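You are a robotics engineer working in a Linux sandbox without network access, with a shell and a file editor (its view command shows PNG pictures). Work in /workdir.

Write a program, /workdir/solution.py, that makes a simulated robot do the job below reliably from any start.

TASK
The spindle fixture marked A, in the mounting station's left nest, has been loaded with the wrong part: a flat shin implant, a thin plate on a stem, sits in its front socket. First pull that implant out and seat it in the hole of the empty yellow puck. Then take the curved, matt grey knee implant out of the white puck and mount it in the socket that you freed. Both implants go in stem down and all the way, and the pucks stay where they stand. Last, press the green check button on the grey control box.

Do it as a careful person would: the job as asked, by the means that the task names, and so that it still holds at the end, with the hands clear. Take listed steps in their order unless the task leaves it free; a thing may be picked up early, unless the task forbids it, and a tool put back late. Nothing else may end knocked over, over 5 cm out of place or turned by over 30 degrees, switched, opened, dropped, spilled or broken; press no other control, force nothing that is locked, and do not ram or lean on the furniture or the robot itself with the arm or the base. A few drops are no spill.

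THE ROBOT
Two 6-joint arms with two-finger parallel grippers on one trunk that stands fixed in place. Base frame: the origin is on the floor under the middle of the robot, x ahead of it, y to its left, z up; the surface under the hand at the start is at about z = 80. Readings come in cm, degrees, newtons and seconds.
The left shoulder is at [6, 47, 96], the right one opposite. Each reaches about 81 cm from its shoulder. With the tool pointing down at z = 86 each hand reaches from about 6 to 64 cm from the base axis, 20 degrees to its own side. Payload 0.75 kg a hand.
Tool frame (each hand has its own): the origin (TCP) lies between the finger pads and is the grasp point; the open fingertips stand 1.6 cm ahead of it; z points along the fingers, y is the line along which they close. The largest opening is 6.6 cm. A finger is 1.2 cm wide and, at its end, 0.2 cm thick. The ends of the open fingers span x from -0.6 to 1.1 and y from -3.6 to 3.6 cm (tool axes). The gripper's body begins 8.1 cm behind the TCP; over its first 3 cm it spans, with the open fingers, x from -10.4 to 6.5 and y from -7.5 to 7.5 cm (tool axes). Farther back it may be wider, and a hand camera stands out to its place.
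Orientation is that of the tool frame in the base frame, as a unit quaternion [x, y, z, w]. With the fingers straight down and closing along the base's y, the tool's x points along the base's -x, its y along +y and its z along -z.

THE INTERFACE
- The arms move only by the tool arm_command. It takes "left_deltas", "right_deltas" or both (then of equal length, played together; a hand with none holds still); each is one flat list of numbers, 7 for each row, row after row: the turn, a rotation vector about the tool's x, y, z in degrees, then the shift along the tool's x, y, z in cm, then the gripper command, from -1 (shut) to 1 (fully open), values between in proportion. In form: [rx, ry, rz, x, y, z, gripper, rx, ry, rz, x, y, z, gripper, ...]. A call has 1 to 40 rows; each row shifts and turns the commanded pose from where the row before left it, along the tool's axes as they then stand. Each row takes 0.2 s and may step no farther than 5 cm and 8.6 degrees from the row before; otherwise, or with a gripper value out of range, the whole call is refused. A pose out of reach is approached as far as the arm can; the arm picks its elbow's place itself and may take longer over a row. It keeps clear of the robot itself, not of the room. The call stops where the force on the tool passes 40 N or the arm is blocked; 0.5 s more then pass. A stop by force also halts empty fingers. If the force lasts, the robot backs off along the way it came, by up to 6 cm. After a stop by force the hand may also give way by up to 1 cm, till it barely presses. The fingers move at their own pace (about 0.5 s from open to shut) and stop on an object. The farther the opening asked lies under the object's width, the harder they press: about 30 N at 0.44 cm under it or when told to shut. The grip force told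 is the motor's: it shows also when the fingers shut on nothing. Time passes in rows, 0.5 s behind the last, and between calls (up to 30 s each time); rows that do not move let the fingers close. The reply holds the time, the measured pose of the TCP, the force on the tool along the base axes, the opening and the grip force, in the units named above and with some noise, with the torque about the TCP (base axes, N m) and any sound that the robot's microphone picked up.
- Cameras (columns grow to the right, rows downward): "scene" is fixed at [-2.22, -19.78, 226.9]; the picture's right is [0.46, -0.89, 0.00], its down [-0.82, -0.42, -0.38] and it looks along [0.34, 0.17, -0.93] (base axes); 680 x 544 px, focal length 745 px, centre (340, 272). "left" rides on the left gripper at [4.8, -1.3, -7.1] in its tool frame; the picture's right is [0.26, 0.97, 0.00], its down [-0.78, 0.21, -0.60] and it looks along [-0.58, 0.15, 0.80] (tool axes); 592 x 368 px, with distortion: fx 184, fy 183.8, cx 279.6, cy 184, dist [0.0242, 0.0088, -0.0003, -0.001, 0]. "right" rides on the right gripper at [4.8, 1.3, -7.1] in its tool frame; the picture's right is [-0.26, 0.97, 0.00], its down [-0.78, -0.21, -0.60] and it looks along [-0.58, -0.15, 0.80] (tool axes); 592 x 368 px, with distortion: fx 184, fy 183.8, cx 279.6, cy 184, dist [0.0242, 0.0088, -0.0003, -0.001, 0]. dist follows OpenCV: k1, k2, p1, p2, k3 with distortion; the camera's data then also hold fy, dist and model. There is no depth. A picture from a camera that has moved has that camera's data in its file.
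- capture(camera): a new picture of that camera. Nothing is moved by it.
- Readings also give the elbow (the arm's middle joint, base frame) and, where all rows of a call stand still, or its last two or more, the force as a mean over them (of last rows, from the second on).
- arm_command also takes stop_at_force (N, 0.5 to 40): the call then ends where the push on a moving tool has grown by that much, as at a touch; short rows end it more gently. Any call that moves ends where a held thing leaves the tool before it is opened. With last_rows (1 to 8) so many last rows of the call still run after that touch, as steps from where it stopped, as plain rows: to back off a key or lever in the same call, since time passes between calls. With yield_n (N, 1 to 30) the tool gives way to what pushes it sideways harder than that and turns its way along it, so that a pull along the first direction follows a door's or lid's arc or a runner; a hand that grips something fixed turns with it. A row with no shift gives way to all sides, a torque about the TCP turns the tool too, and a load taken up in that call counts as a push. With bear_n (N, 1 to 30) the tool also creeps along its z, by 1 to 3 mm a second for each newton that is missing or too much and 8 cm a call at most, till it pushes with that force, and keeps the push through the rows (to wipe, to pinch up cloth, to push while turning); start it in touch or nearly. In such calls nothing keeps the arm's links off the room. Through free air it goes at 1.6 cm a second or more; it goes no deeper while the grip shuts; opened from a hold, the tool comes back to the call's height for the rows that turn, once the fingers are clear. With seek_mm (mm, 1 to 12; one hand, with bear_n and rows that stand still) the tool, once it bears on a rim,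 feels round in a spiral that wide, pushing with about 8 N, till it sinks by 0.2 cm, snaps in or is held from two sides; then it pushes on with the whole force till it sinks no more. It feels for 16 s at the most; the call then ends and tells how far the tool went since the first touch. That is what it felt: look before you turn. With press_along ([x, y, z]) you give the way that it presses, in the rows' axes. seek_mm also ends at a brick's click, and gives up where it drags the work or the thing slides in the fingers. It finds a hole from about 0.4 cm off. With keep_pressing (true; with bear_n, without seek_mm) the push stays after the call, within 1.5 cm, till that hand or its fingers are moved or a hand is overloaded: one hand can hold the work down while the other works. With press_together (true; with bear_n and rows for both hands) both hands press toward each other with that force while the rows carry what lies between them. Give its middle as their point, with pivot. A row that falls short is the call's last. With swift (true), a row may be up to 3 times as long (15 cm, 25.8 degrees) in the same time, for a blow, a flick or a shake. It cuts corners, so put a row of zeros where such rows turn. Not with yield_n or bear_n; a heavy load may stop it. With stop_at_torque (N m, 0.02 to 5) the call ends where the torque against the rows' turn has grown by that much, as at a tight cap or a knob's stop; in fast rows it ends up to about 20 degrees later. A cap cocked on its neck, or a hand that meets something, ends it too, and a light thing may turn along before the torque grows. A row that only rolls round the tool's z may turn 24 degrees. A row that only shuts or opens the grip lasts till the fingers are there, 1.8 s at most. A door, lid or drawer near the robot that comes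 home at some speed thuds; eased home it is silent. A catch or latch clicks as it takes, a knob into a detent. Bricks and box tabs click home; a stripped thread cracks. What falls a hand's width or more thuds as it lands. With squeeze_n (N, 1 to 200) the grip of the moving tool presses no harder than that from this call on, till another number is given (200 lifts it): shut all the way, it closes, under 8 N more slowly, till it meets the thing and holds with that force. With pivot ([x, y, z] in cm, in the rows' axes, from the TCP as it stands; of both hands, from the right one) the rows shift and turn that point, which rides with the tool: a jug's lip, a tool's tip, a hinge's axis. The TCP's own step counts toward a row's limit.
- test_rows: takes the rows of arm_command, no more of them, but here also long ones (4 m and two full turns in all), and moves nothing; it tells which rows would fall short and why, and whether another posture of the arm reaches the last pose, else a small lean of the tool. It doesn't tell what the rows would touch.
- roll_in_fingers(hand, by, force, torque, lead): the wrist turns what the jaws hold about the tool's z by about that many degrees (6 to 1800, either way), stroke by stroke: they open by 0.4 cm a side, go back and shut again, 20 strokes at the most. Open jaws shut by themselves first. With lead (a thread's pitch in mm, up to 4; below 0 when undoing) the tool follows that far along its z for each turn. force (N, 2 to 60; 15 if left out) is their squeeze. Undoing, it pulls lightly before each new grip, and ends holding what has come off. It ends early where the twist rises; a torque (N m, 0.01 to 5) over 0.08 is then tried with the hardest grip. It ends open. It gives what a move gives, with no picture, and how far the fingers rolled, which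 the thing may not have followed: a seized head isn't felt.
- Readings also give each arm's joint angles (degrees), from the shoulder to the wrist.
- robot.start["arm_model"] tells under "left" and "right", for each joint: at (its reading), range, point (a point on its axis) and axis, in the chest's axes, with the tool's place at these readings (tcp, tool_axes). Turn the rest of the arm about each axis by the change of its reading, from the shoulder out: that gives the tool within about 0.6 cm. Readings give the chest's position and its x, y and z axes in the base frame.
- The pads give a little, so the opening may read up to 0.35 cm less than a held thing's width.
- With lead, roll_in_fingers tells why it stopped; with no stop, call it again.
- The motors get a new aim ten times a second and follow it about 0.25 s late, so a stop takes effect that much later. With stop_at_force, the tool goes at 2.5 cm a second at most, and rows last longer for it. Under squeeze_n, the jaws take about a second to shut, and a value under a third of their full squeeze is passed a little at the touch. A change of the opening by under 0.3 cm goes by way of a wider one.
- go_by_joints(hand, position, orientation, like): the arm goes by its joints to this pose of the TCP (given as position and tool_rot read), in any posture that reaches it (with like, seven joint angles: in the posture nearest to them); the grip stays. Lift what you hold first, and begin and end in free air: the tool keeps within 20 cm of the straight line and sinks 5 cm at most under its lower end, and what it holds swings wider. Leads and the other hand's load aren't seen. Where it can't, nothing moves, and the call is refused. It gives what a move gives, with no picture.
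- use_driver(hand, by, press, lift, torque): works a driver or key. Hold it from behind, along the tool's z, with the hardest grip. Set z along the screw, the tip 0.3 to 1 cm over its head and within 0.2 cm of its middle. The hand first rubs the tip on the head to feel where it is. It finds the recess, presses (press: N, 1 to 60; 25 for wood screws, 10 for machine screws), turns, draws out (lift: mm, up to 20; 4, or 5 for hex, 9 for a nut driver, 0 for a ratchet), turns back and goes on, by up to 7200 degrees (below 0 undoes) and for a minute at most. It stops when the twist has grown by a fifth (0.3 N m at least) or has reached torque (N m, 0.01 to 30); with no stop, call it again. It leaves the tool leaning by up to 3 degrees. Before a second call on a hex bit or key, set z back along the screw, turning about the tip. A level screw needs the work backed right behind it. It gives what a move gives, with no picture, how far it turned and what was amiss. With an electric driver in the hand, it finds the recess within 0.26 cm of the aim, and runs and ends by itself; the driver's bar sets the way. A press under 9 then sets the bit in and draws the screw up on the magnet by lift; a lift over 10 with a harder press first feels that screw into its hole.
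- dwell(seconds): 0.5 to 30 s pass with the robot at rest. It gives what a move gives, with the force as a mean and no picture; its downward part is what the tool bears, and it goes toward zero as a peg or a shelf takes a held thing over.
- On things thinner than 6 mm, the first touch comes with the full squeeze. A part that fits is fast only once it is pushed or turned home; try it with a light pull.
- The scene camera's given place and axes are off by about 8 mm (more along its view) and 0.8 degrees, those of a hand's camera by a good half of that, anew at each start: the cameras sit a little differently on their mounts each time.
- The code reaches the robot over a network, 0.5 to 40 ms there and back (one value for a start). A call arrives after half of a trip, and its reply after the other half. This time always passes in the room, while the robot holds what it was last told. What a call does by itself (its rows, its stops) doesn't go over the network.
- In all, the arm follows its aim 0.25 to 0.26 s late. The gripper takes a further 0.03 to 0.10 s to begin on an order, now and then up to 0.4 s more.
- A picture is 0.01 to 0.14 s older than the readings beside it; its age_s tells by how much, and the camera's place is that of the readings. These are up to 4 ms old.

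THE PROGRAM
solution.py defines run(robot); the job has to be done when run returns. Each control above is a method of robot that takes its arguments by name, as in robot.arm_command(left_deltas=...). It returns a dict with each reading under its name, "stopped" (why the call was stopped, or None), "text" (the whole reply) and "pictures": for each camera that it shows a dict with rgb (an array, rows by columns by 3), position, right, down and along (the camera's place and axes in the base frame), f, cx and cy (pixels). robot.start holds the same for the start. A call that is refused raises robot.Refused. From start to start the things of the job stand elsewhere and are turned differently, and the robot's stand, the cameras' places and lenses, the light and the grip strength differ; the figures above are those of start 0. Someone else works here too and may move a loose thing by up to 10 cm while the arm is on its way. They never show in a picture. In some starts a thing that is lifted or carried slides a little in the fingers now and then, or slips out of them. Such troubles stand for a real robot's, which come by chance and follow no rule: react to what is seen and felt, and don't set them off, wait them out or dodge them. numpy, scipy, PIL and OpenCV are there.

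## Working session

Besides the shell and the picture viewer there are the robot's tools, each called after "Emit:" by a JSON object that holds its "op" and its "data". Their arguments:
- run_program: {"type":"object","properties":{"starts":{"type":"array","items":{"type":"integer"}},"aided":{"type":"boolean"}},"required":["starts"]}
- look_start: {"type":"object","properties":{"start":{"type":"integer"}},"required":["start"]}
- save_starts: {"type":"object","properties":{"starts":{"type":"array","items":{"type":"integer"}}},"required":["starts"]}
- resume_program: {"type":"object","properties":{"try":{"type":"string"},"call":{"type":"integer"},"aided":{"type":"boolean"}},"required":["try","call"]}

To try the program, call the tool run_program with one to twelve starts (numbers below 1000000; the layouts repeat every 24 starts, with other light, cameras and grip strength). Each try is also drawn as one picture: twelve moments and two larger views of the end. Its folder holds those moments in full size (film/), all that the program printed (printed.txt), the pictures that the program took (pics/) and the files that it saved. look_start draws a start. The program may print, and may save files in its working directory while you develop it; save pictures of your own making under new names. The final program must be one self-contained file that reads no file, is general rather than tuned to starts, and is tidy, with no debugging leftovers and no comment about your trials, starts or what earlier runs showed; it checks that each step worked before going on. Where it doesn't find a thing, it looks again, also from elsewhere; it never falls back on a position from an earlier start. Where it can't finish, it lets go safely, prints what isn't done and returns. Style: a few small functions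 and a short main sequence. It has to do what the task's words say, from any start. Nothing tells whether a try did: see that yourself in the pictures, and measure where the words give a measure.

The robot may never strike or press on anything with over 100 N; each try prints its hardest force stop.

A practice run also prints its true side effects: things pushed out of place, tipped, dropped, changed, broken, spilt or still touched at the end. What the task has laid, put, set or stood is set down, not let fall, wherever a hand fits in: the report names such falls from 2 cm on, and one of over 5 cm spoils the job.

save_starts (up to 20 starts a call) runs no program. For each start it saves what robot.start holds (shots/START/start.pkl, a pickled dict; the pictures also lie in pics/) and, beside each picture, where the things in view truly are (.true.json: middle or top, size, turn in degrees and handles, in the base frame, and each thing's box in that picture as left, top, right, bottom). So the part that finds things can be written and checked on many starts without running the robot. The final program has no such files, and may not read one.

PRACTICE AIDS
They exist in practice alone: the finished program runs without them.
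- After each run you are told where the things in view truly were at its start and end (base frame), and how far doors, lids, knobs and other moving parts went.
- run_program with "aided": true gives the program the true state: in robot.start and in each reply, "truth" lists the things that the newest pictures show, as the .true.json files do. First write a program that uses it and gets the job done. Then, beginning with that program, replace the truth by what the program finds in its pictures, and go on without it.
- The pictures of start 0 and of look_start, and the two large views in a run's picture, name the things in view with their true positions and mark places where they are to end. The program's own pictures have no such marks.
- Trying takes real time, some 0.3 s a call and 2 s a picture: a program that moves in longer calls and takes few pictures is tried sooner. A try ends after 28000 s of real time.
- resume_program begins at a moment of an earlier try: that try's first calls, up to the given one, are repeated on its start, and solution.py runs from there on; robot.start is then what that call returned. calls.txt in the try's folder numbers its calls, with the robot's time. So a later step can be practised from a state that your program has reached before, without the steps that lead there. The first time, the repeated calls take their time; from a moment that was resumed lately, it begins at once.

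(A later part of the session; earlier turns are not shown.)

Emit:
{"op": "run_program", "data": {"starts": [0,1,2,3,4,5,11,12,14,16], "aided": true}}

```text
start 0: the program ran to its end; ended at 47 s after 33 calls; force stops 0; side effects: casting is still touched; picture: runs/049_start0/film.png
truly, at the start (base frame, cm): flat shin implant middle [69.4, -19.0, 105.6], turned -90.0 degrees; yellow puck socket top [42.9, -35.6, 82.0], turned 23.0 degrees; matt knee implant middle [44.0, -11.0, 85.9], turned -90.0 degrees; fixture A socket 1 top [69.5, -19.0, 103.0], turned -90.0 degrees; check button middle [61.7, 35.0, 86.8], slid to -0.0 (shut 0.0, open 0.5); carrier puck middle [42.9, -35.6, 82.3], turned 23.0 degrees; emergency stop button middle [62.7, 52.8, 88.7], slid to 0.0 (shut 0.0, open 0.9); nest selector switch middle [62.0, 46.5, 87.1], turned to -40.0 degrees (shut -40.0, open 40.0); turn button middle [61.7, 40.5, 86.8], slid to -0.0 (shut 0.0, open 0.5)
truly, at the end (base frame, cm): flat shin implant middle [69.4, -19.0, 105.6], turned -90.0 degrees; yellow puck socket top [42.9, -35.6, 82.0], turned 23.0 degrees; fixture A socket 1 top [69.5, -19.0, 103.0], turned -90.0 degrees; check button middle [61.7, 35.0, 86.8], slid to -0.0 (shut 0.0, open 0.5); carrier puck middle [42.9, -35.6, 82.3], turned 23.0 degrees; emergency stop button middle [62.7, 52.8, 88.7], slid to 0.0 (shut 0.0, open 0.9); nest selector switch middle [62.0, 46.5, 87.1], turned to -40.0 degrees (shut -40.0, open 40.0); turn button middle [61.7, 40.5, 86.8], slid to -0.0 (shut 0.0, open 0.5)
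truly, parts that move: check button slides from 0 (shut) to 5 (open) mm: -0 at the start, -0 to -0 on the way, -0 at the end; emergency stop button slides from 0 (shut) to 9 (open) mm: 0 at the start, 0 to 0 on the way, 0 at the end; nest selector switch turns from -40 (shut) to 40 (open) degrees: -40 at the start, -40 to -40 on the way, -40 at the end; turn button slides from 0 (shut) to 5 (open) mm: -0 at the start, -0 to -0 on the way, -0 at the end; middle table drawer slides from 0 (shut) to 380 (open) mm: 0 at the start, 0 to 0 on the way, 0 at the end; left turning nest turns from 0 (shut) to 360 (open) degrees: -0 at the start, -0 to -0 on the way, -0 at the end; left table drawer slides from 0 (shut) to 380 (open) mm: 0 at the start, 0 to 0 on the way, 0 at the end

start 1: the program ran to its end; ended at 52 s after 39 calls; force stops 0; side effects: none; picture: runs/049_start1/film.png
truly, at the start (base frame, cm): flat shin implant middle [69.4, -19.0, 105.6], turned -90.0 degrees; yellow puck socket top [40.5, -28.4, 82.0], turned -93.0 degrees; matt knee implant middle [44.0, -11.0, 85.9], turned -90.0 degrees; fixture A socket 1 top [69.5, -19.0, 103.0], turned -90.0 degrees; check button middle [61.7, 35.0, 86.8], slid to -0.0 (shut 0.0, open 0.5); carrier puck middle [40.5, -28.4, 82.3], turned -93.0 degrees; emergency stop button middle [62.7, 52.8, 88.7], slid to 0.0 (shut 0.0, open 0.9); nest selector switch middle [62.0, 46.5, 87.1], turned to -40.0 degrees (shut -40.0, open 40.0); turn button middle [61.7, 40.5, 86.8], slid to -0.0 (shut 0.0, open 0.5)
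truly, at the end (base frame, cm): flat shin implant middle [69.4, -19.0, 105.6], turned -90.0 degrees; yellow puck socket top [40.5, -28.4, 82.0], turned -93.0 degrees; matt knee implant middle [52.4, 28.9, 83.7], turned -13.0 degrees; fixture A socket 1 top [69.5, -19.0, 103.0], turned -90.0 degrees; check button middle [61.7, 35.0, 86.8], slid to -0.0 (shut 0.0, open 0.5); turn button middle [61.7, 40.5, 86.8], slid to -0.0 (shut 0.0, open 0.5); nest selector switch middle [62.0, 46.5, 87.1], turned to -40.0 degrees (shut -40.0, open 40.0); reset button middle [67.7, 46.5, 86.8], slid to -0.0 (shut 0.0, open 0.5); emergency stop button middle [62.7, 52.8, 88.7], slid to 0.0 (shut 0.0, open 0.9); left table drawer middle [47.0, 22.2, 66.5], slid to 0.0 (shut 0.0, open 38.0); socket tray middle [66.5, 14.0, 81.7], turned -90.0 degrees; part type switch middle [73.3, 46.5, 87.1], turned to -40.0 degrees (shut -40.0, open 40.0); carrier puck middle [40.5, -28.4, 82.3], turned -93.0 degrees; spindle fixture middle [86.5, 11.0, 101.0], turned -70.0 degrees; carrier puck middle [44.0, -11.1, 82.3], turned -90.0 degrees
truly, parts that move: check button slides from 0 (shut) to 5 (open) mm: -0 at the start, -0 to -0 on the way, -0 at the end; emergency stop button slides from 0 (shut) to 9 (open) mm: 0 at the start, 0 to 0 on the way, 0 at the end; nest selector switch turns from -40 (shut) to 40 (open) degrees: -40 at the start, -40 to -40 on the way, -40 at the end; turn button slides from 0 (shut) to 5 (open) mm: -0 at the start, -0 to -0 on the way, -0 at the end; middle table drawer slides from 0 (shut) to 380 (open) mm: 0 at the start, 0 to 0 on the way, 0 at the end; left turning nest turns from 0 (shut) to 360 (open) degrees: -0 at the start, -0 to -0 on the way, -0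 at the end; left table drawer slides from 0 (shut) to 380 (open) mm: 0 at the start, 0 to 0 on the way, 0 at the end; reset button slides from 0 (shut) to 5 (open) mm: -0 at the start, -0 to -0 on the way, -0 at the end

start 2: the program ran to its end; ended at 56 s after 41 calls; force stops 0; side effects: none; picture: runs/049_start2/film.png
truly, at the start (base frame, cm): flat shin implant middle [69.4, -19.0, 105.6], turned -90.0 degrees; yellow puck socket top [40.8, -34.3, 82.0], turned -157.0 degrees; matt knee implant middle [44.0, -11.0, 85.9], turned -90.0 degrees; check button middle [61.7, 35.0, 86.8], slid to -0.0 (shut 0.0, open 0.5); carrier puck middle [40.8, -34.3, 82.3], turned -157.0 degrees; emergency stop button middle [62.7, 52.8, 88.7], slid to 0.0 (shut 0.0, open 0.9); nest selector switch middle [62.0, 46.5, 87.1], turned to -40.0 degrees (shut -40.0, open 40.0); turn button middle [61.7, 40.5, 86.8], slid to -0.0 (shut 0.0, open 0.5)
truly, at the end (base frame, cm): flat shin implant middle [69.4, -19.0, 105.6], turned -90.0 degrees; yellow puck socket top [40.8, -34.3, 82.0], turned -157.0 degrees; matt knee implant middle [35.2, 13.8, 83.0], turned 27.0 degrees; fixture A socket 1 top [69.5, -19.0, 103.0], turned -90.0 degrees; check button middle [61.7, 35.0, 86.8], slid to -0.0 (shut 0.0, open 0.5); left table drawer middle [47.0, 22.2, 66.5], slid to 0.0 (shut 0.0, open 38.0); carrier puck middle [44.0, -11.1, 82.3], turned -90.0 degrees; socket tray middle [66.5, 14.0, 81.7], turned -90.0 degrees; turn button middle [61.7, 40.5, 86.8], slid to -0.0 (shut 0.0, open 0.5); carrier puck middle [40.8, -34.3, 82.3], turned -157.0 degrees; nest selector switch middle [62.0, 46.5, 87.1], turned to -40.0 degrees (shut -40.0, open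 40.0); reset button middle [67.7, 46.5, 86.8], slid to -0.0 (shut 0.0, open 0.5); emergency stop button middle [62.7, 52.8, 88.7], slid to 0.0 (shut 0.0, open 0.9)
truly, parts that move: check button slides from 0 (shut) to 5 (open) mm: -0 at the start, -0 to -0 on the way, -0 at the end; emergency stop button slides from 0 (shut) to 9 (open) mm: 0 at the start, 0 to 0 on the way, 0 at the end; nest selector switch turns from -40 (shut) to 40 (open) degrees: -40 at the start, -40 to -40 on the way, -40 at the end; turn button slides from 0 (shut) to 5 (open) mm: -0 at the start, -0 to -0 on the way, -0 at the end; middle table drawer slides from 0 (shut) to 380 (open) mm: 0 at the start, 0 to 0 on the way, 0 at the end; left turning nest turns from 0 (shut) to 360 (open) degrees: -0 at the start, -0 to -0 on the way, -0 at the end; left table drawer slides from 0 (shut) to 380 (open) mm: 0 at the start, 0 to 0 on the way, 0 at the end; reset button slides from 0 (shut) to 5 (open) mm: -0 at the start, -0 to -0 on the way, -0 at the end

start 3: the program ran to its end; ended at 43 s after 31 calls; force stops 0; side effects: casting on the floor; picture: runs/049_start3/film.png
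truly, at the start (base frame, cm): flat shin implant middle [69.4, -19.0, 105.6], turned -90.0 degrees; yellow puck socket top [39.2, -26.3, 82.0], turned 52.0 degrees; matt knee implant middle [44.0, -11.0, 85.9], turned -90.0 degrees; check button middle [61.7, 35.0, 86.8], slid to -0.0 (shut 0.0, open 0.5); carrier puck middle [39.2, -26.3, 82.3], turned 52.0 degrees; emergency stop button middle [62.7, 52.8, 88.7], slid to 0.0 (shut 0.0, open 0.9); nest selector switch middle [62.0, 46.5, 87.1], turned to -40.0 degrees (shut -40.0, open 40.0); turn button middle [61.7, 40.5, 86.8], slid to -0.0 (shut 0.0, open 0.5)
truly, at the end (base frame, cm): flat shin implant middle [69.4, -19.0, 105.6], turned -90.0 degrees; yellow puck socket top [39.2, -26.3, 82.0], turned 52.0 degrees; check button middle [61.7, 35.0, 86.8], slid to -0.0 (shut 0.0, open 0.5); carrier puck middle [39.2, -26.3, 82.3], turned 52.0 degrees; emergency stop button middle [62.7, 52.8, 88.7], slid to 0.0 (shut 0.0, open 0.9); nest selector switch middle [62.0, 46.5, 87.1], turned to -40.0 degrees (shut -40.0, open 40.0); turn button middle [61.7, 40.5, 86.8], slid to -0.0 (shut 0.0, open 0.5)
truly, parts that move: check button slides from 0 (shut) to 5 (open) mm: -0 at the start, -0 to -0 on the way, -0 at the end; emergency stop button slides from 0 (shut) to 9 (open) mm: 0 at the start, 0 to 0 on the way, 0 at the end; nest selector switch turns from -40 (shut) to 40 (open) degrees: -40 at the start, -40 to -40 on the way, -40 at the end; turn button slides from 0 (shut) to 5 (open) mm: -0 at the start, -0 to -0 on the way, -0 at the end; middle table drawer slides from 0 (shut) to 380 (open) mm: 0 at the start, 0 to 0 on the way, 0 at the end; left turning nest turns from 0 (shut) to 360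 (open) degrees: -0 at the start, -0 to -0 on the way, -0 at the end; left table drawer slides from 0 (shut) to 380 (open) mm: 0 at the start, 0 to 0 on the way, 0 at the end

start 4: the program ran to its end; ended at 44 s after 31 calls; force stops 0; side effects: casting on the floor; picture: runs/049_start4/film.png
truly, at the start (base frame, cm): flat shin implant middle [69.4, -19.0, 105.6], turned -90.0 degrees; yellow puck socket top [34.4, -26.9, 82.0], turned 111.0 degrees; matt knee implant middle [44.0, -11.0, 85.9], turned -90.0 degrees; check button middle [61.7, 35.0, 86.8], slid to -0.0 (shut 0.0, open 0.5); carrier puck middle [34.4, -26.9, 82.3], turned 111.0 degrees; emergency stop button middle [62.7, 52.8, 88.7], slid to 0.0 (shut 0.0, open 0.9); nest selector switch middle [62.0, 46.5, 87.1], turned to -40.0 degrees (shut -40.0, open 40.0); turn button middle [61.7, 40.5, 86.8], slid to -0.0 (shut 0.0, open 0.5)
truly, at the end (base frame, cm): flat shin implant middle [69.4, -19.0, 105.6], turned -90.0 degrees; yellow puck socket top [34.4, -26.9, 82.0], turned 111.0 degrees; matt knee implant middle [22.3, 45.9, 3.7], turned -11.0 degrees; check button middle [61.7, 35.0, 86.8], slid to -0.0 (shut 0.0, open 0.5); carrier puck middle [34.4, -26.9, 82.3], turned 111.0 degrees; emergency stop button middle [62.7, 52.8, 88.7], slid to 0.0 (shut 0.0, open 0.9); nest selector switch middle [62.0, 46.5, 87.1], turned to -40.0 degrees (shut -40.0, open 40.0); turn button middle [61.7, 40.5, 86.8], slid to -0.0 (shut 0.0, open 0.5)
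truly, parts that move: check button slides from 0 (shut) to 5 (open) mm: -0 at the start, -0 to -0 on the way, -0 at the end; emergency stop button slides from 0 (shut) to 9 (open) mm: 0 at the start, 0 to 0 on the way, 0 at the end; nest selector switch turns from -40 (shut) to 40 (open) degrees: -40 at the start, -40 to -40 on the way, -40 at the end; turn button slides from 0 (shut) to 5 (open) mm: -0 at the start, -0 to -0 on the way, -0 at the end; middle table drawer slides from 0 (shut) to 380 (open) mm: 0 at the start, 0 to 0 on the way, 0 at the end; left turning nest turns from 0 (shut) to 360 (open) degrees: -0 at the start, -0 to -0 on the way, -0 at the end; left table drawer slides from 0 (shut) to 380 (open) mm: 0 at the start, 0 to 0 on the way, 0 at the end

start 5: the program ran to its end; ended at 55 s after 41 calls; force stops 0; side effects: none; picture: runs/049_start5/film.png
truly, at the start (base frame, cm): flat shin implant middle [69.4, -19.0, 105.6], turned -90.0 degrees; yellow puck socket top [40.0, -29.8, 82.0], turned -79.0 degrees; matt knee implant middle [44.0, -11.0, 85.9], turned -90.0 degrees; check button middle [61.7, 35.0, 86.8], slid to -0.0 (shut 0.0, open 0.5); carrier puck middle [40.0, -29.8, 82.3], turned -79.0 degrees; emergency stop button middle [62.7, 52.8, 88.7], slid to 0.0 (shut 0.0, open 0.9); nest selector switch middle [62.0, 46.5, 87.1], turned to -40.0 degrees (shut -40.0, open 40.0); turn button middle [61.7, 40.5, 86.8], slid to -0.0 (shut 0.0, open 0.5)
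truly, at the end (base frame, cm): flat shin implant middle [69.4, -19.0, 105.6], turned -90.0 degrees; matt knee implant middle [50.2, -31.3, 83.7], turned -91.0 degrees; fixture A socket 1 top [69.5, -19.0, 103.0], turned -90.0 degrees; check button middle [61.7, 35.0, 86.8], slid to -0.0 (shut 0.0, open 0.5); carrier puck middle [39.5, -30.4, 82.3], turned -81.0 degrees; catch tray middle [60.5, -20.0, 80.7], turned -90.0 degrees; carrier puck middle [43.9, -10.0, 82.3], turned -92.0 degrees; middle table drawer middle [47.0, -24.3, 66.5], slid to 0.0 (shut 0.0, open 38.0); catch tray middle [60.5, -52.0, 80.7], turned -90.0 degrees; left turning nest middle [75.0, -19.0, 95.9], turned to -0.0 degrees (shut 0.0, open 360.0); right turning nest middle [75.0, -51.0, 95.9], turned to 0.0 degrees (shut 0.0, open 360.0); emergency stop button middle [62.7, 52.8, 88.7], slid to 0.0 (shut 0.0, open 0.9); nest selector switch middle [62.0, 46.5, 87.1], turned to -40.0 degrees (shut -40.0, open 40.0); turn button middle [61.7, 40.5, 86.8], slid to -0.0 (shut 0.0, open 0.5)
truly, parts that move: check button slides from 0 (shut) to 5 (open) mm: -0 at the start, -0 to -0 on the way, -0 at the end; emergency stop button slides from 0 (shut) to 9 (open) mm: 0 at the start, 0 to 0 on the way, 0 at the end; nest selector switch turns from -40 (shut) to 40 (open) degrees: -40 at the start, -40 to -40 on the way, -40 at the end; turn button slides from 0 (shut) to 5 (open) mm: -0 at the start, -0 to -0 on the way, -0 at the end; middle table drawer slides from 0 (shut) to 380 (open) mm: 0 at the start, 0 to 0 on the way, 0 at the end; left turning nest turns from 0 (shut) to 360 (open) degrees: -0 at the start, -0 to -0 on the way, -0 at the end; left table drawer slides from 0 (shut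) to 380 (open) mm: 0 at the start, 0 to 0 on the way, 0 at the end; right turning nest turns from 0 (shut) to 360 (open) degrees: 0 at the start, 0 to 0 on the way, 0 at the end

start 11: the program ran to its end; ended at 54 s after 39 calls; force stops 0; side effects: none; picture: runs/049_start11/film.png
truly, at the start (base frame, cm): flat shin implant middle [69.4, -14.0, 105.6], turned -90.0 degrees; yellow puck socket top [41.5, -29.9, 82.0], turned 54.0 degrees; matt knee implant middle [44.0, -6.0, 85.9], turned -90.0 degrees; fixture A socket 1 top [69.5, -14.0, 103.0], turned -90.0 degrees; check button middle [61.7, 40.0, 86.8], slid to -0.0 (shut 0.0, open 0.5); carrier puck middle [41.5, -29.9, 82.3], turned 54.0 degrees; turn button middle [61.7, 45.5, 86.8], slid to -0.0 (shut 0.0, open 0.5); nest selector switch middle [62.0, 51.5, 87.1], turned to -40.0 degrees (shut -40.0, open 40.0); emergency stop button middle [62.7, 57.8, 88.7], slid to 0.0 (shut 0.0, open 0.9)
truly, at the end (base frame, cm): flat shin implant middle [69.4, -14.0, 105.6], turned -90.0 degrees; matt knee implant middle [46.2, -17.3, 83.7], turned 114.0 degrees; fixture A socket 1 top [69.5, -14.0, 103.0], turned -90.0 degrees; check button middle [61.7, 40.0, 86.8], slid to -0.0 (shut 0.0, open 0.5); carrier puck middle [41.5, -29.9, 82.3], turned 54.0 degrees; carrier puck middle [44.0, -6.0, 82.3], turned -90.0 degrees; catch tray middle [60.5, -15.0, 80.7], turned -90.0 degrees; middle table drawer middle [47.0, -19.3, 66.5], slid to 0.0 (shut 0.0, open 38.0); left turning nest middle [75.0, -14.0, 95.9], turned to -0.0 degrees (shut 0.0, open 360.0); catch tray middle [60.5, -47.0, 80.7], turned -90.0 degrees; turn button middle [61.7, 45.5, 86.8], slid to -0.0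 (shut 0.0, open 0.5); nest selector switch middle [62.0, 51.5, 87.1], turned to -40.0 degrees (shut -40.0, open 40.0); emergency stop button middle [62.7, 57.8, 88.7], slid to 0.0 (shut 0.0, open 0.9); right turning nest middle [75.0, -46.0, 95.9], turned to 0.0 degrees (shut 0.0, open 360.0)
truly, parts that move: check button slides from 0 (shut) to 5 (open) mm: -0 at the start, -0 to -0 on the way, -0 at the end; turn button slides from 0 (shut) to 5 (open) mm: -0 at the start, -0 to -0 on the way, -0 at the end; nest selector switch turns from -40 (shut) to 40 (open) degrees: -40 at the start, -40 to -40 on the way, -40 at the end; emergency stop button slides from 0 (shut) to 9 (open) mm: 0 at the start, 0 to 0 on the way, 0 at the end; middle table drawer slides from 0 (shut) to 380 (open) mm: 0 at the start, 0 to 0 on the way, 0 at the end; left turning nest turns from 0 (shut) to 360 (open) degrees: -0 at the start, -0 to -0 on the way, -0 at the end; left table drawer slides from 0 (shut) to 380 (open) mm: 0 at the start, 0 to 0 on the way, 0 at the end; right turning nest turns from 0 (shut) to 360 (open) degrees: 0 at the start, 0 to 0 on the way, 0 at the end

start 12: the program ran to its end; ended at 55 s after 39 calls; force stops 0; side effects: none; picture: runs/049_start12/film.png
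truly, at the start (base frame, cm): flat shin implant middle [69.3, -24.0, 105.6], turned -90.0 degrees; yellow puck socket top [42.0, -43.6, 82.0], turned 172.0 degrees; matt knee implant middle [44.0, -16.0, 85.9], turned -90.0 degrees; fixture A socket 1 top [69.5, -24.0, 103.0], turned -90.0 degrees; check button middle [61.7, 30.0, 86.8], slid to -0.0 (shut 0.0, open 0.5); emergency stop button middle [62.7, 47.8, 88.7], slid to 0.0 (shut 0.0, open 0.9); nest selector switch middle [62.0, 41.5, 87.1], turned to -40.0 degrees (shut -40.0, open 40.0); turn button middle [61.7, 35.5, 86.8], slid to -0.0 (shut 0.0, open 0.5)
truly, at the end (base frame, cm): flat shin implant middle [69.3, -24.0, 105.6], turned -90.0 degrees; yellow puck socket top [42.0, -43.6, 82.0], turned 172.0 degrees; matt knee implant middle [47.3, -26.6, 83.8], turned 2.0 degrees; fixture A socket 1 top [69.5, -24.0, 103.0], turned -90.0 degrees; check button middle [61.7, 30.0, 86.8], slid to -0.0 (shut 0.0, open 0.5); carrier puck middle [43.8, -15.7, 82.3], turned -90.0 degrees; carrier puck middle [42.0, -43.6, 82.3], turned 172.0 degrees; catch tray middle [60.5, -25.0, 80.7], turned -90.0 degrees; middle table drawer middle [47.0, -29.3, 66.5], slid to 0.0 (shut 0.0, open 38.0); left turning nest middle [75.0, -24.0, 95.9], turned to -0.0 degrees (shut 0.0, open 360.0); catch tray middle [60.5, -57.0, 80.7], turned -90.0 degrees; emergency stop button middle [62.7, 47.8, 88.7], slid to 0.0 (shut 0.0, open 0.9); nest selector switch middle [62.0, 41.5, 87.1], turned to -40.0 degrees (shut -40.0, open 40.0); socket tray middle [66.5, 9.0, 81.7], turned -90.0 degrees; turn button middle [61.7, 35.5, 86.8], slid to -0.0 (shut 0.0, open 0.5)
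truly, parts that move: check button slides from 0 (shut) to 5 (open) mm: -0 at the start, -0 to -0 on the way, -0 at the end; emergency stop button slides from 0 (shut) to 9 (open) mm: 0 at the start, 0 to 0 on the way, 0 at the end; nest selector switch turns from -40 (shut) to 40 (open) degrees: -40 at the start, -40 to -40 on the way, -40 at the end; turn button slides from 0 (shut) to 5 (open) mm: -0 at the start, -0 to -0 on the way, -0 at the end; middle table drawer slides from 0 (shut) to 380 (open) mm: 0 at the start, 0 to 0 on the way, 0 at the end; left turning nest turns from 0 (shut) to 360 (open) degrees: -0 at the start, -0 to -0 on the way, -0 at the end; left table drawer slides from 0 (shut) to 380 (open) mm: 0 at the start, 0 to 0 on the way, 0 at the end; right turning nest turns from 0 (shut) to 360 (open) degrees: 0 at the start, 0 to 0 on the way, 0 at the end

start 14: the program ran to its end; ended at 44 s after 31 calls; force stops 0; side effects: casting on the floor; casting was dropped, not set down; picture: runs/049_start14/film.png
truly, at the start (base frame, cm): flat shin implant middle [74.4, -24.0, 105.6], turned -90.0 degrees; yellow puck socket top [41.9, -40.0, 82.0], turned -118.0 degrees; matt knee implant middle [49.0, -16.0, 85.9], turned -90.0 degrees; fixture A socket 1 top [74.5, -24.0, 103.0], turned -90.0 degrees; check button middle [66.7, 30.0, 86.8], slid to -0.0 (shut 0.0, open 0.5); carrier puck middle [41.9, -40.0, 82.3], turned -118.0 degrees
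truly, at the end (base frame, cm): flat shin implant middle [74.4, -24.0, 105.6], turned -90.0 degrees; yellow puck socket top [41.9, -40.0, 82.0], turned -118.0 degrees; fixture A socket 1 top [74.5, -24.0, 103.0], turned -90.0 degrees; check button middle [66.7, 30.0, 86.8], slid to -0.0 (shut 0.0, open 0.5); carrier puck middle [41.9, -40.0, 82.3], turned -118.0 degrees
truly, parts that move: check button slides from 0 (shut) to 5 (open) mm: -0 at the start, -0 to -0 on the way, -0 at the end; middle table drawer slides from 0 (shut) to 380 (open) mm: 0 at the start, 0 to 0 on the way, 0 at the end; left turning nest turns from 0 (shut) to 360 (open) degrees: -0 at the start, -0 to -0 on the way, -0 at the end; left table drawer slides from 0 (shut) to 380 (open) mm: 0 at the start, 0 to 0 on the way, 0 at the end

start 16: the program ran to its end; ended at 55 s after 41 calls; force stops 0; side effects: none; picture: runs/049_start16/film.png
truly, at the start (base frame, cm): flat shin implant middle [69.4, -19.0, 105.6], turned -90.0 degrees; yellow puck socket top [43.1, -23.4, 82.0], turned -32.0 degrees; matt knee implant middle [44.0, -11.0, 85.9], turned -90.0 degrees; check button middle [61.7, 35.0, 86.8], slid to -0.0 (shut 0.0, open 0.5); emergency stop button middle [62.7, 52.8, 88.7], slid to 0.0 (shut 0.0, open 0.9); nest selector switch middle [62.0, 46.5, 87.1], turned to -40.0 degrees (shut -40.0, open 40.0); turn button middle [61.7, 40.5, 86.8], slid to -0.0 (shut 0.0, open 0.5); carrier puck middle [43.1, -23.4, 82.3], turned -32.0 degrees
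truly, at the end (base frame, cm): flat shin implant middle [69.4, -19.0, 105.6], turned -90.0 degrees; yellow puck socket top [43.7, -24.8, 82.0], turned -36.0 degrees; matt knee implant middle [37.2, -13.1, 83.8], turned -82.0 degrees; fixture A socket 1 top [69.5, -19.0, 103.0], turned -90.0 degrees; check button middle [61.7, 35.0, 86.8], slid to -0.0 (shut 0.0, open 0.5); carrier puck middle [44.4, -11.1, 82.3], turned -92.0 degrees; carrier puck middle [43.7, -24.8, 82.3], turned -36.0 degrees; middle table drawer middle [47.0, -24.3, 66.5], slid to 0.0 (shut 0.0, open 38.0); catch tray middle [60.5, -20.0, 80.7], turned -90.0 degrees; emergency stop button middle [62.7, 52.8, 88.7], slid to 0.0 (shut 0.0, open 0.9); nest selector switch middle [62.0, 46.5, 87.1], turned to -40.0 degrees (shut -40.0, open 40.0); turn button middle [61.7, 40.5, 86.8], slid to -0.0 (shut 0.0, open 0.5); left turning nest middle [75.0, -19.0, 95.9], turned to -0.0 degrees (shut 0.0, open 360.0)
truly, parts that move: check button slides from 0 (shut) to 5 (open) mm: -0 at the start, -0 to -0 on the way, -0 at the end; emergency stop button slides from 0 (shut) to 9 (open) mm: 0 at the start, 0 to 0 on the way, 0 at the end; nest selector switch turns from -40 (shut) to 40 (open) degrees: -40 at the start, -40 to -40 on the way, -40 at the end; turn button slides from 0 (shut) to 5 (open) mm: -0 at the start, -0 to -0 on the way, -0 at the end; middle table drawer slides from 0 (shut) to 380 (open) mm: 0 at the start, 0 to 0 on the way, 0 at the end; left turning nest turns from 0 (shut) to 360 (open) degrees: -0 at the start, -0 to -0 on the way, -0 at the end; left table drawer slides from 0 (shut) to 380 (open) mm: 0 at the start, 0 to 0 on the way, 0 at the end
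```

```bash
cd /workdir; ls; ls runs | tail -30; wc -l vis.py models.py arm.py task.py sol_final_v2.py
```

```text
__pycache__
an1.py
an2.py
an3.py
an4.py
an5.py
an6.py
an7.py
an8.py
an9.py
arm.py
arm_v27.py
arm_v33.py
arm_v42.py
ba.py
build.py
dbg.py
dev.py
devlib.py
devtail.py
ev1.py
ev2.py
ev3.py
exp.py
geo0.py
geo1.py
geo2.py
geo3.py
geo4.py
geo5.py
geo6.py
geo7.py
geo8.py
hook.py
hook_drop.py
hook_moved.py
hook_peck.py
hook_slip.py
hook_swing.py
hv.py
hv2.py
ik.py
ik2.py
kback.py
kev.py
kev2.py
kfit.py
kseq.py
kview.py
mine
mk.sh
models.py
models_v42.py
pfit.py
pics
rep.py
runs
seq.py
sev.py
shots
sol_before_tidy.py
sol_final_v1.py
sol_final_v2.py
solution.py
sseq.py
start0
state_at.py
t1.py
t2.py
t28.py
t29.py
t3.py
t30.py
t31.py
t32.py
t33.py
t34.py
t35.sh
t36.py
t37.py
t38.py
t39.py
task.py
task_exp.py
task_exp2.py
task_exp3.py
task_exp4.py
task_exp5.py
task_v17.py
task_v2.py
task_v21.py
task_v23.py
task_v25.py
task_v27.py
task_v30.py
task_v33.py
task_v40.py
task_v42.py
tidy.py
tr.py
util.py
vis.py
vis_v42.py
wide.py
z2.py
z3.py
zoom.py
043_start66
043_start67
044_start68
044_start69
044_start70
044_start71
044_start72
044_start73
044_start74
044_start75
044_start76
044_start77
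044_start78
044_start79
045_start72
045_start73
045_start76
046_start72
047_start72
048_start72
049_start0
049_start1
049_start11
049_start12
049_start14
049_start16
049_start2
049_start3
049_start4
049_start5
  280 vis.py
   72 models.py
  209 arm.py
  464 task.py
 1005 sol_final_v2.py
 2030 total
```

```bash
cd /workdir; cat vis.py models.py
```

```text
from contextlib import suppress
from functools import cached_property
from itertools import product

import cv2
import numpy as np
from scipy.ndimage import map_coordinates
from scipy.spatial import ConvexHull
from scipy.spatial.transform import Rotation

UP = np.array([0.0, 0.0, 1.0])


# Poses and solids

def pose(position=(0, 0, 0), turn=(0, 0, 0)):
    """4 x 4 pose from a position and a rotation vector in degrees."""
    T = np.eye(4)
    T[:3, :3], T[:3, 3] = Rotation.from_rotvec(turn, degrees=True).as_matrix(), position
    return T


def inv(T):
    return np.linalg.inv(T)


def apply(T, points):
    return np.asarray(points) @ T[:3, :3].T + T[:3, 3]


def turn_of(T):
    return Rotation.from_matrix(T[:3, :3]).as_rotvec(degrees=True)


def unit(v):
    return v / (np.linalg.norm(v, axis=-1, keepdims=True) + 1e-12)


def turned_by_each(turns, points):
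    return points @ Rotation.from_rotvec(turns, degrees=True).as_matrix().transpose(0, 2, 1)


def bell(x, width):
    return np.exp(-0.5 * (x / width) ** 2)


class Part:
    """A convex solid. tone: +1 if it looks brighter than what is round it, -1 if darker, 0 if either.

    Edges longer than span only bridge a hollow of the real thing."""

    def __init__(self, points, tone=0, weight=1.0, span=np.inf):
        self.points, self.tone, self.weight, self.span = np.array(points, float), tone, weight, span
        hull = ConvexHull(self.points)
        self.planes = np.unique(hull.equations.round(6), axis=0)
        face, corner = np.nonzero(hull.neighbors > np.arange(len(hull.neighbors))[:, None])
        n1, n2 = hull.equations[face, :3], hull.equations[hull.neighbors[face, corner], :3]
        a, b = (self.points[hull.simplices[face, (corner + k) % 3]] for k in (1, 2))
        real = (np.sum(n1 * n2, 1) < 0.99999) & (np.linalg.norm(b - a, axis=1) < span)
        self.n1, self.n2, self.a, self.b = n1[real], n2[real], a[real], b[real]

    def outline(self, eye, spacing):
        """Rows of point, tangent, outward direction, tone and weight on its silhouette and sharp edges."""
        front1, front2 = (np.sum((eye - self.a) * n, 1) > 0 for n in (self.n1, self.n2))
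        sharp = np.sum(self.n1 * self.n2, 1) < 0.5
        shown = np.nonzero((front1 != front2) | (sharp & front1))[0]
        ends = np.cumsum(np.linalg.norm(self.b - self.a, axis=1)[shown])
        at = np.arange(spacing / 2, ends[-1], spacing)
        i = np.searchsorted(ends, at)
        e = shown[i]
        along = unit(self.b - self.a)[e]
        tone = self.tone * (front1 != front2)[e]
        return np.c_[self.b[e] - along * (ends[i] - at)[:, None], along, unit(self.n1 + self.n2)[e],
                     tone, np.full(len(e), self.weight)]

    def hides(self, points, eye):
        start = points @ self.planes[:, :3].T + self.planes[:, 3] + 0.01
        rate = self.planes[:, :3] @ eye + self.planes[:, 3] + 0.01 - start
        t = -start / np.where(rate == 0, 1e-9, rate)
        return np.where(rate < 0, t, 0).max(1) < np.where(rate >= 0, t, 1).min(1)


def outline(parts, eye, spacing):
    rows = []
    for part in (p for p in parts if p.weight):
        edge = part.outline(eye, spacing)
        for other in (p for p in parts if p is not part):
            edge = edge[~other.hides(edge[:, :3], eye)]
        rows.append(edge)
    return np.vstack(rows)


def disc(radius, z, x=0.0, y=0.0):
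    a = np.linspace(0, 2 * np.pi, 48, endpoint=False)
    return np.c_[x + radius * np.cos(a), y + radius * np.sin(a), np.full(48, z)]


def cylinder(radius, z0, z1, x=0.0, y=0.0, **look):
    return Part(np.vstack([disc(radius, z0, x, y), disc(radius, z1, x, y)]), **look)


def label(x, half_width, z0, z1, y=0.0, **look):
    return Part(list(product((x, x + 0.004), (y - half_width, y + half_width), (z0, z1))), **look)


# Finding things in pictures

class View:
    """A picture with its camera. With further frames, edges count by how many of the frames show them."""

    def __init__(self, picture):
        self.data = picture
        self.focal, self.centre = (picture['f'], picture.get('fy', picture['f'])), (picture['cx'], picture['cy'])
        self.dist = np.array(picture.get('dist', [0] * 5), float)
        self.frames = [picture['rgb'].astype(np.float32)]
        self.camera = np.eye(4)
        self.camera[:3] = np.transpose([picture[k] for k in ('right', 'down', 'along', 'position')])
        self.free = np.zeros(picture['rgb'].shape[:2], np.uint8)
        self.free[4:-4, 4:-4] = 1

    def project(self, points):
        c = (np.asarray(points) - self.camera[:3, 3]) @ self.camera[:3, :3]
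        x, y = (np.clip(c[..., k] / np.maximum(c[..., 2], 0.1), -4, 4) for k in (0, 1))
        k1, k2, p1, p2, _ = self.dist
        r2 = x * x + y * y
        gain = 1 + k1 * r2 + k2 * r2 * r2
        x, y = x * gain + 2 * p1 * x * y + p2 * (r2 + 2 * x * x), y * gain + p1 * (r2 + 2 * y * y) + 2 * p2 * x * y
        return np.stack([x, y], -1) * self.focal + self.centre

    def rays(self, uv):
        xy = cv2.undistortPoints((np.reshape(uv, (-1, 1, 2)) - self.centre) / self.focal, np.eye(3), self.dist)[:, 0]
        return np.c_[xy, np.ones(len(xy))] @ self.camera[:3, :3].T

    def levelling_turn(self, doubt):
        """The camera's turn, of about doubt degrees, that puts the station's straight edges along the base axes."""
        grey = cv2.cvtColor(self.data['rgb'], cv2.COLOR_RGB2GRAY)
        ends = cv2.createLineSegmentDetector().detect(grey)[0].reshape(-1, 2, 2)
        length = np.linalg.norm(ends[:, 0] - ends[:, 1], axis=1)
        keep = (length > 12) & self.is_free(ends.mean(1))
        planes = unit(np.cross(self.rays(ends[keep, 0]), self.rays(ends[keep, 1])))
        rng, best, weight = np.random.default_rng(0), np.zeros(3), np.minimum(length[keep], 80)
        for spread, scale in ((doubt + 1, 1.5), (1.5, 0.8), (0.5, 0.5), (0.15, 0.5)):
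            turns = best + rng.normal(size=(1500, 3)) * spread
            miss = np.degrees(np.abs(turned_by_each(turns, planes)).min(2))
            score = bell(miss, scale) @ weight - 60 * np.sum((turns / doubt) ** 2, 1)
            best = turns[score.argmax()]
        return best

    def cover(self, parts, T, margin=3):
        """Leave out what these parts hide."""
        for part in parts:
            hull = cv2.convexHull(self.project(apply(T, part.points)).round().astype(np.int32))
            cv2.fillConvexPoly(self.free, hull, 0)
            cv2.polylines(self.free, [hull], True, 0, 2 * margin + 1)
        return self

    @property
    def rgb(self):
        return self.frames[-1]

    def copy(self, frames=None):
        twin = View(self.data)
        twin.camera, twin.free, twin.frames = self.camera, self.free.copy(), frames or self.frames
        return twin

    def edges(self, parts, T, pixels):
        """Samples of the parts' visible edges about that many pixels apart, their places and normals in the picture."""
        eye = apply(inv(T), self.camera[:3, 3])
        middle = np.mean([p.points.mean(0) for p in parts], 0)
        edge = outline(parts, eye, pixels * np.linalg.norm(eye - middle) / self.focal[0])
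        uv = self.project(apply(T, edge[:, :3]))
        along, out = (self.project(apply(T, edge[:, :3] + 0.01 * edge[:, k:k + 3])) - uv for k in (3, 6))
        normal = unit(along[:, ::-1] * [1, -1])
        return edge, uv, normal * np.where(np.sum(normal * out, 1) < 0, -1, 1)[:, None]

    def is_free(self, uv):
        return map_coordinates(self.free, [uv[..., 1], uv[..., 0]], order=0) > 0

    @cached_property
    def edge_layers(self):
        """Its thin edges at three blurs: 16 layers by the direction in which it brightens, then 8 without sign."""
        layers = np.zeros((16, *self.free.shape), np.float32)
        for rgb in self.frames:
            smooth = cv2.GaussianBlur(rgb, None, 0.7)
            gx, gy = cv2.Sobel(smooth, cv2.CV_32F, 1, 0) / 8, cv2.Sobel(smooth, cv2.CV_32F, 0, 1) / 8
            channel = np.argmax(gx ** 2 + gy ** 2, 2)[..., None]
            gx, gy = (np.take_along_axis(g, channel, 2)[..., 0] for g in (gx, gy))
            thin = cv2.Canny(np.int16(gx * 50), np.int16(gy * 50), 70, 130, L2gradient=True) * self.free > 0
            strength, angle = np.minimum(np.hypot(gx, gy)[thin] / 6, 1), np.arctan2(gy, gx)[thin]
            agreement = np.exp(14 * (np.cos(angle - np.arange(16)[:, None] * np.pi / 8) - 1))
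            layers[:, thin] += strength * agreement / len(self.frames)
        layers = np.concatenate([layers, layers[:8] + layers[8:]])
        return {blur: np.array([cv2.GaussianBlur(m, None, blur) for m in layers]) for blur in (3.0, 1.8, 1.0)}

    def steps(self, uv, normal, tone, reach):
        """Offset along each normal to the likeliest brightness step, and that step's height per pixel."""
        s = np.arange(-reach - 1, reach + 1.01, 0.5)
        lines = [((uv + side * normal[:, ::-1] * [1, -1])[:, None] + s[:, None] * normal[:, None]).astype(np.float32)
                 for side in (-1.5, -0.75, 0, 0.75, 1.5)]
        across = np.mean([[cv2.remap(rgb, at, None, cv2.INTER_LINEAR) for rgb in self.frames] for at in lines], 0)
        slope = (across[:, :, :-3] - across[:, :, 3:]) / 1.5
        height = np.mean(np.sqrt(np.sqrt(np.mean(slope ** 2, 3)) * (slope.sum(3) * tone[:, None] >= 0)), 0) ** 2
        s, low, mid, high = (s[2:-2][:-1] + 0.25), height[:, :-2], height[:, 1:-1], height[:, 2:]
        merit = np.minimum(mid, 12) * (1 + mid / 200) * (mid >= low) * (mid >= high) * bell(s, 0.6 * reach)
        pick = np.arange(len(uv)), merit.argmax(1)
        shift = 0.25 * (high - low)[pick] / np.maximum((2 * mid - low - high)[pick], 1e-6)
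        return s[pick[1]] + np.clip(shift, -0.25, 0.25), mid[pick] * (merit[pick] > 0)


def matches(view, parts, T, reach):
    """The parts' edge samples, each with its offset to the edge in the picture and how far to trust that."""
    edge, uv, normal = view.edges(parts, T, 2.0)
    free = view.is_free(uv)
    edge, uv, normal = edge[free], uv[free], normal[free]
    if len(edge) == 0:
        return edge, uv, normal, np.zeros(0), np.zeros(0)
    offset, height = view.steps(uv, normal, edge[:, 9], reach)
    return edge, uv, normal, offset, np.clip((height - 1) / 4, 0, 1)


def refine(view, parts, T, spread, reaches=(6, 4, 3, 2, 2)):
    """Fit the pose to the picture's edges; spread is how far off T may be (cm and degrees, own axes).

    Returns the pose and the share of the expected edges that the picture shows."""
    x, share = np.zeros(6), 0.0
    for reach in reaches:
        now = T @ pose(x[:3], x[3:])
        edge, uv, normal, offset, trust = matches(view, parts, now, reach)
        if len(edge) < 25:
            return T, 0.0
        J = np.transpose([np.sum((view.project(apply(now @ pose(d[:3], d[3:]), edge[:, :3])) - uv) * normal, 1) / 0.01
                          for d in np.eye(6) * 0.01])
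        dx, prior = np.zeros(6), np.diag(4 / np.square(spread))
        for scale in (reach, reach / 2, reach / 4, reach / 4):
            w = trust * edge[:, 10] / (1 + ((offset - J @ dx) / scale) ** 2) ** 2
            dx = np.linalg.solve(J.T @ (w[:, None] * J) + prior, J.T @ (w * offset) - prior @ x)
        x += dx
        share = np.average(trust * bell(offset - J @ dx, 0.7), weights=edge[:, 10])
    return T @ pose(x[:3], x[3:]), share


def likely_poses(view, parts, T, spread, count):
    """Of count poses up to twice spread away from T, the few whose edges suit the picture best, with their scores."""
    rng = np.random.default_rng(0)
    edge, _, normal = view.edges(parts, T, 2.0)
    pick = rng.choice(len(edge), 200, p=edge[:, 10] / edge[:, 10].sum())
    edge, normal = edge[pick], normal[pick]
    bins = np.round(np.arctan2(normal[:, 1], normal[:, 0]) / (np.pi / 8)).astype(int) % 16
    layer = np.where(edge[:, 9] == 0, 16 + bins % 8, np.where(edge[:, 9] < 0, bins, (bins + 8) % 16))
    tries = rng.uniform(-2, 2, (count, 6)) * spread
    for blur, layers in view.edge_layers.items():
        uv = view.project(apply(T, turned_by_each(tries[:, 3:], edge[:, :3]) + tries[:, None, :3])).round().astype(int)
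        u, v = np.clip(uv[..., 0], 0, layers.shape[2] - 1), np.clip(uv[..., 1], 0, layers.shape[1] - 1)
        score = np.sum(layers[layer, v, u] * view.free[v, u], 1) / np.maximum(view.free[v, u].sum(1), 140)
        best = np.argsort(-score)[:40]
        found, places = tries[best], uv[best]
        tries = np.repeat(found, 25, 0) + rng.normal(size=(1000, 6)) * spread * 0.05 * blur
        tries[::25] = found
    distinct = [0]
    for i in range(40):
        if len(distinct) < 4 and np.abs(places[i] - places[distinct]).max((1, 2)).min() > 3:
            distinct.append(i)
    return [(score[best[i]], T @ pose(found[i, :3], found[i, 3:])) for i in distinct]


def search(view, parts, guesses, spread, count=1500):
    """The best fit of the parts round any of the guessed poses."""
    poses = [scored for T in guesses for scored in likely_poses(view, parts, T, np.array(spread), count)]
    poses.sort(key=lambda scored: -scored[0])
    return max((refine(view, parts, T, spread) for _, T in poses[:6]), key=lambda fit: fit[1])


def coloured_spot(view, tint, places, radius):
    """In a grid of places, the middle of the disc that stands out most by this tint."""
    uv = view.project(places).astype(np.float32)
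    rgb = cv2.remap(view.rgb, uv, None, cv2.INTER_LINEAR)
    share = np.min(rgb @ np.transpose(tint), 2) / (rgb.mean(2) + 60) * view.is_free(uv)
    cells = radius / np.linalg.norm(places[0, 0] - places[0, 1])
    merit = cv2.GaussianBlur(share, None, 0.6 * cells) - cv2.GaussianBlur(share, None, 2 * cells)
    return pose(places[np.unravel_index(merit.argmax(), merit.shape)])


# The shapes of the things

def finger(gap, side, sections, **look):
    """One finger from its cross-sections: (z, x from, x to, y from, y to), y counted from the jaw's face."""
    corners = [[x, side * (gap / 2 + y), z] for z, x0, x1, y0, y1 in sections for x in (x0, x1) for y in (y0, y1)]
    return Part(corners, **look)


def fingertips(gap):
    tip, cut = (1.6, -0.12, 0.87, 0, 0.145), (-1.79, 1.81, 0.38, 2.29)
    return [part for side in (1, -1) for part in (finger(gap, side, [tip, (-3, -1.74, 1.76, 0.43, 2.24)], tone=-1),
                                                  finger(gap, side, [(-2.95, *cut), (-3.05, *cut)], weight=0))]


def whole_fingers(gap):
    blade = [(1.6, -0.12, 0.87, 0, 0.145), (-5.5, -2.6, 2.25, 0.6, 3.4)]
    root = [(-3.8, -2, 2, 0.4, 2.7), (-5, -2.4, 2.9, 0.5, 3.3), (-6.8, -2.4, 2.9, 0.5, 3.6)]
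    return [finger(gap, side, sections) for side in (1, -1) for sections in (blade, root)]


def arch(rows):
    """Points of the knee implant from their angle over its front (degrees), y and radius."""
    angle, y, radius = np.transpose(rows)
    return np.c_[-0.02 - radius * np.cos(np.radians(angle)), y, 4.9 + radius * np.sin(np.radians(angle))]


def knee_body():
    profile = (-0.6, 2.54), (0.6, 2.67), (1.2, 2.82), (1.8, 2.86), (2.35, 2.86), (2.7, 2.81), (2.92, 2.66), (2.98, 2.46)
    half = arch([(a, y, r) for a in range(0, 181, 10) for y, r in profile if y > 1 or a < 130]
                + [(-15, 0.8 * y, r - 0.2) for y, r in profile]
                + [(a, 1.9 + y, 2.51) for a, w in ((188, 0.88), (193, 0.68), (196, 0.35)) for y in (-w, w)])
    front = arch([(-31.3, 1.36, 2.7), (-29.1, 1.82, 2.7), (-25, 2.18, 2.69), (-20, 2.49, 2.65), (-10, 2.82, 2.58),
                  (0, 2.97, 2.54), (8, 2.8, 2.46), (-20, 1.8, 2.8), (-10, 2.3, 2.8), (-15, 2, 2.2)])
    return [Part(half, span=1.9), Part(half * [1, -1, 1], span=1.9), Part(np.vstack([front, front * [1, -1, 1]]))]


def plate():
    rim = disc(1, 0)[:, :2]
    rim = np.sign(rim) * np.abs(rim) ** 0.88 * [2.33, 3.44]
    return Part(np.vstack([np.c_[rim, np.full(48, z)] for z in (4.7, 5.23)]))


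def stem(length):
    """A stem, and the line where its dark chamfer begins."""
    return [Part(np.vstack([disc(0.48, 0), disc(0.6, 0.2), disc(0.6, length)]), weight=2),
            Part(np.vstack([disc(0.6, 0.2), disc(0.3, 0.5)]), tone=1, weight=2)]


def moved(parts, T, **look):
    return [Part(apply(T, p.points), **{'tone': p.tone, 'weight': p.weight, 'span': p.span, **look}) for p in parts]


# Origins: a holder's in its hole's mouth, an implant's at its stem's tip, the panel's on the check button.
# z is up and x leads away from the robot.
DEPTH = 2.6
SEATED = pose([0, 0, -DEPTH])
PUCK = [cylinder(4.6, -4.37, -2.7), Part(np.vstack([disc(4.58, -2.7), disc(4.45, -2.56)])),
        Part(np.vstack([disc(1.585, -2.56), disc(1.585, -0.07), disc(1.52, 0)]), weight=2)]
FIXTURE = [part for x, y in ((0, 0), (8.25, 4.76), (8.25, -4.76))
           for part in (cylinder(1.23, -2.53, -0.02, x, y, weight=2), cylinder(1.235, -7, -2.53, x, y))] + [
    cylinder(1.38, -3.39, 11.95, 5.52), cylinder(7.5, -12, -5.6, 5.52, weight=0), cylinder(4.8, 24, 27, 5.52, weight=0),
    Part(np.vstack([disc(1.6, 11.95, 5.52), disc(4, 12.67, 5.52), disc(4, 22.93, 5.52)]), tone=-1),
    label(-1.32, 0.45, -4.52, -3.31, tone=1, weight=4), label(1.19, 0.82, 19.14, 21.18, tone=1, weight=3)]
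PANEL = [cylinder(1.31, -1.07, 0, weight=2), cylinder(1.31, -1.07, 0, 0, 5.5, weight=2),
         cylinder(2.05, 1.53, 2.72, 1, 17.8), cylinder(1.05, -1.07, 1.53, 1, 17.8, tone=-1),
         cylinder(2.94, -1.08, -1.07, 1, 17.8)]
MOUTH = [cylinder(1.0, -4, 0)]
KNEE = knee_body() + stem(5.5)
SHIN = [plate(), *stem(3.6),
        Part(np.vstack([disc(0.6, 3.3), disc(0.95, 4.7), [[0.6, 1.7, 4.7], [0.6, -1.7, 4.7]]]), weight=0)]
```

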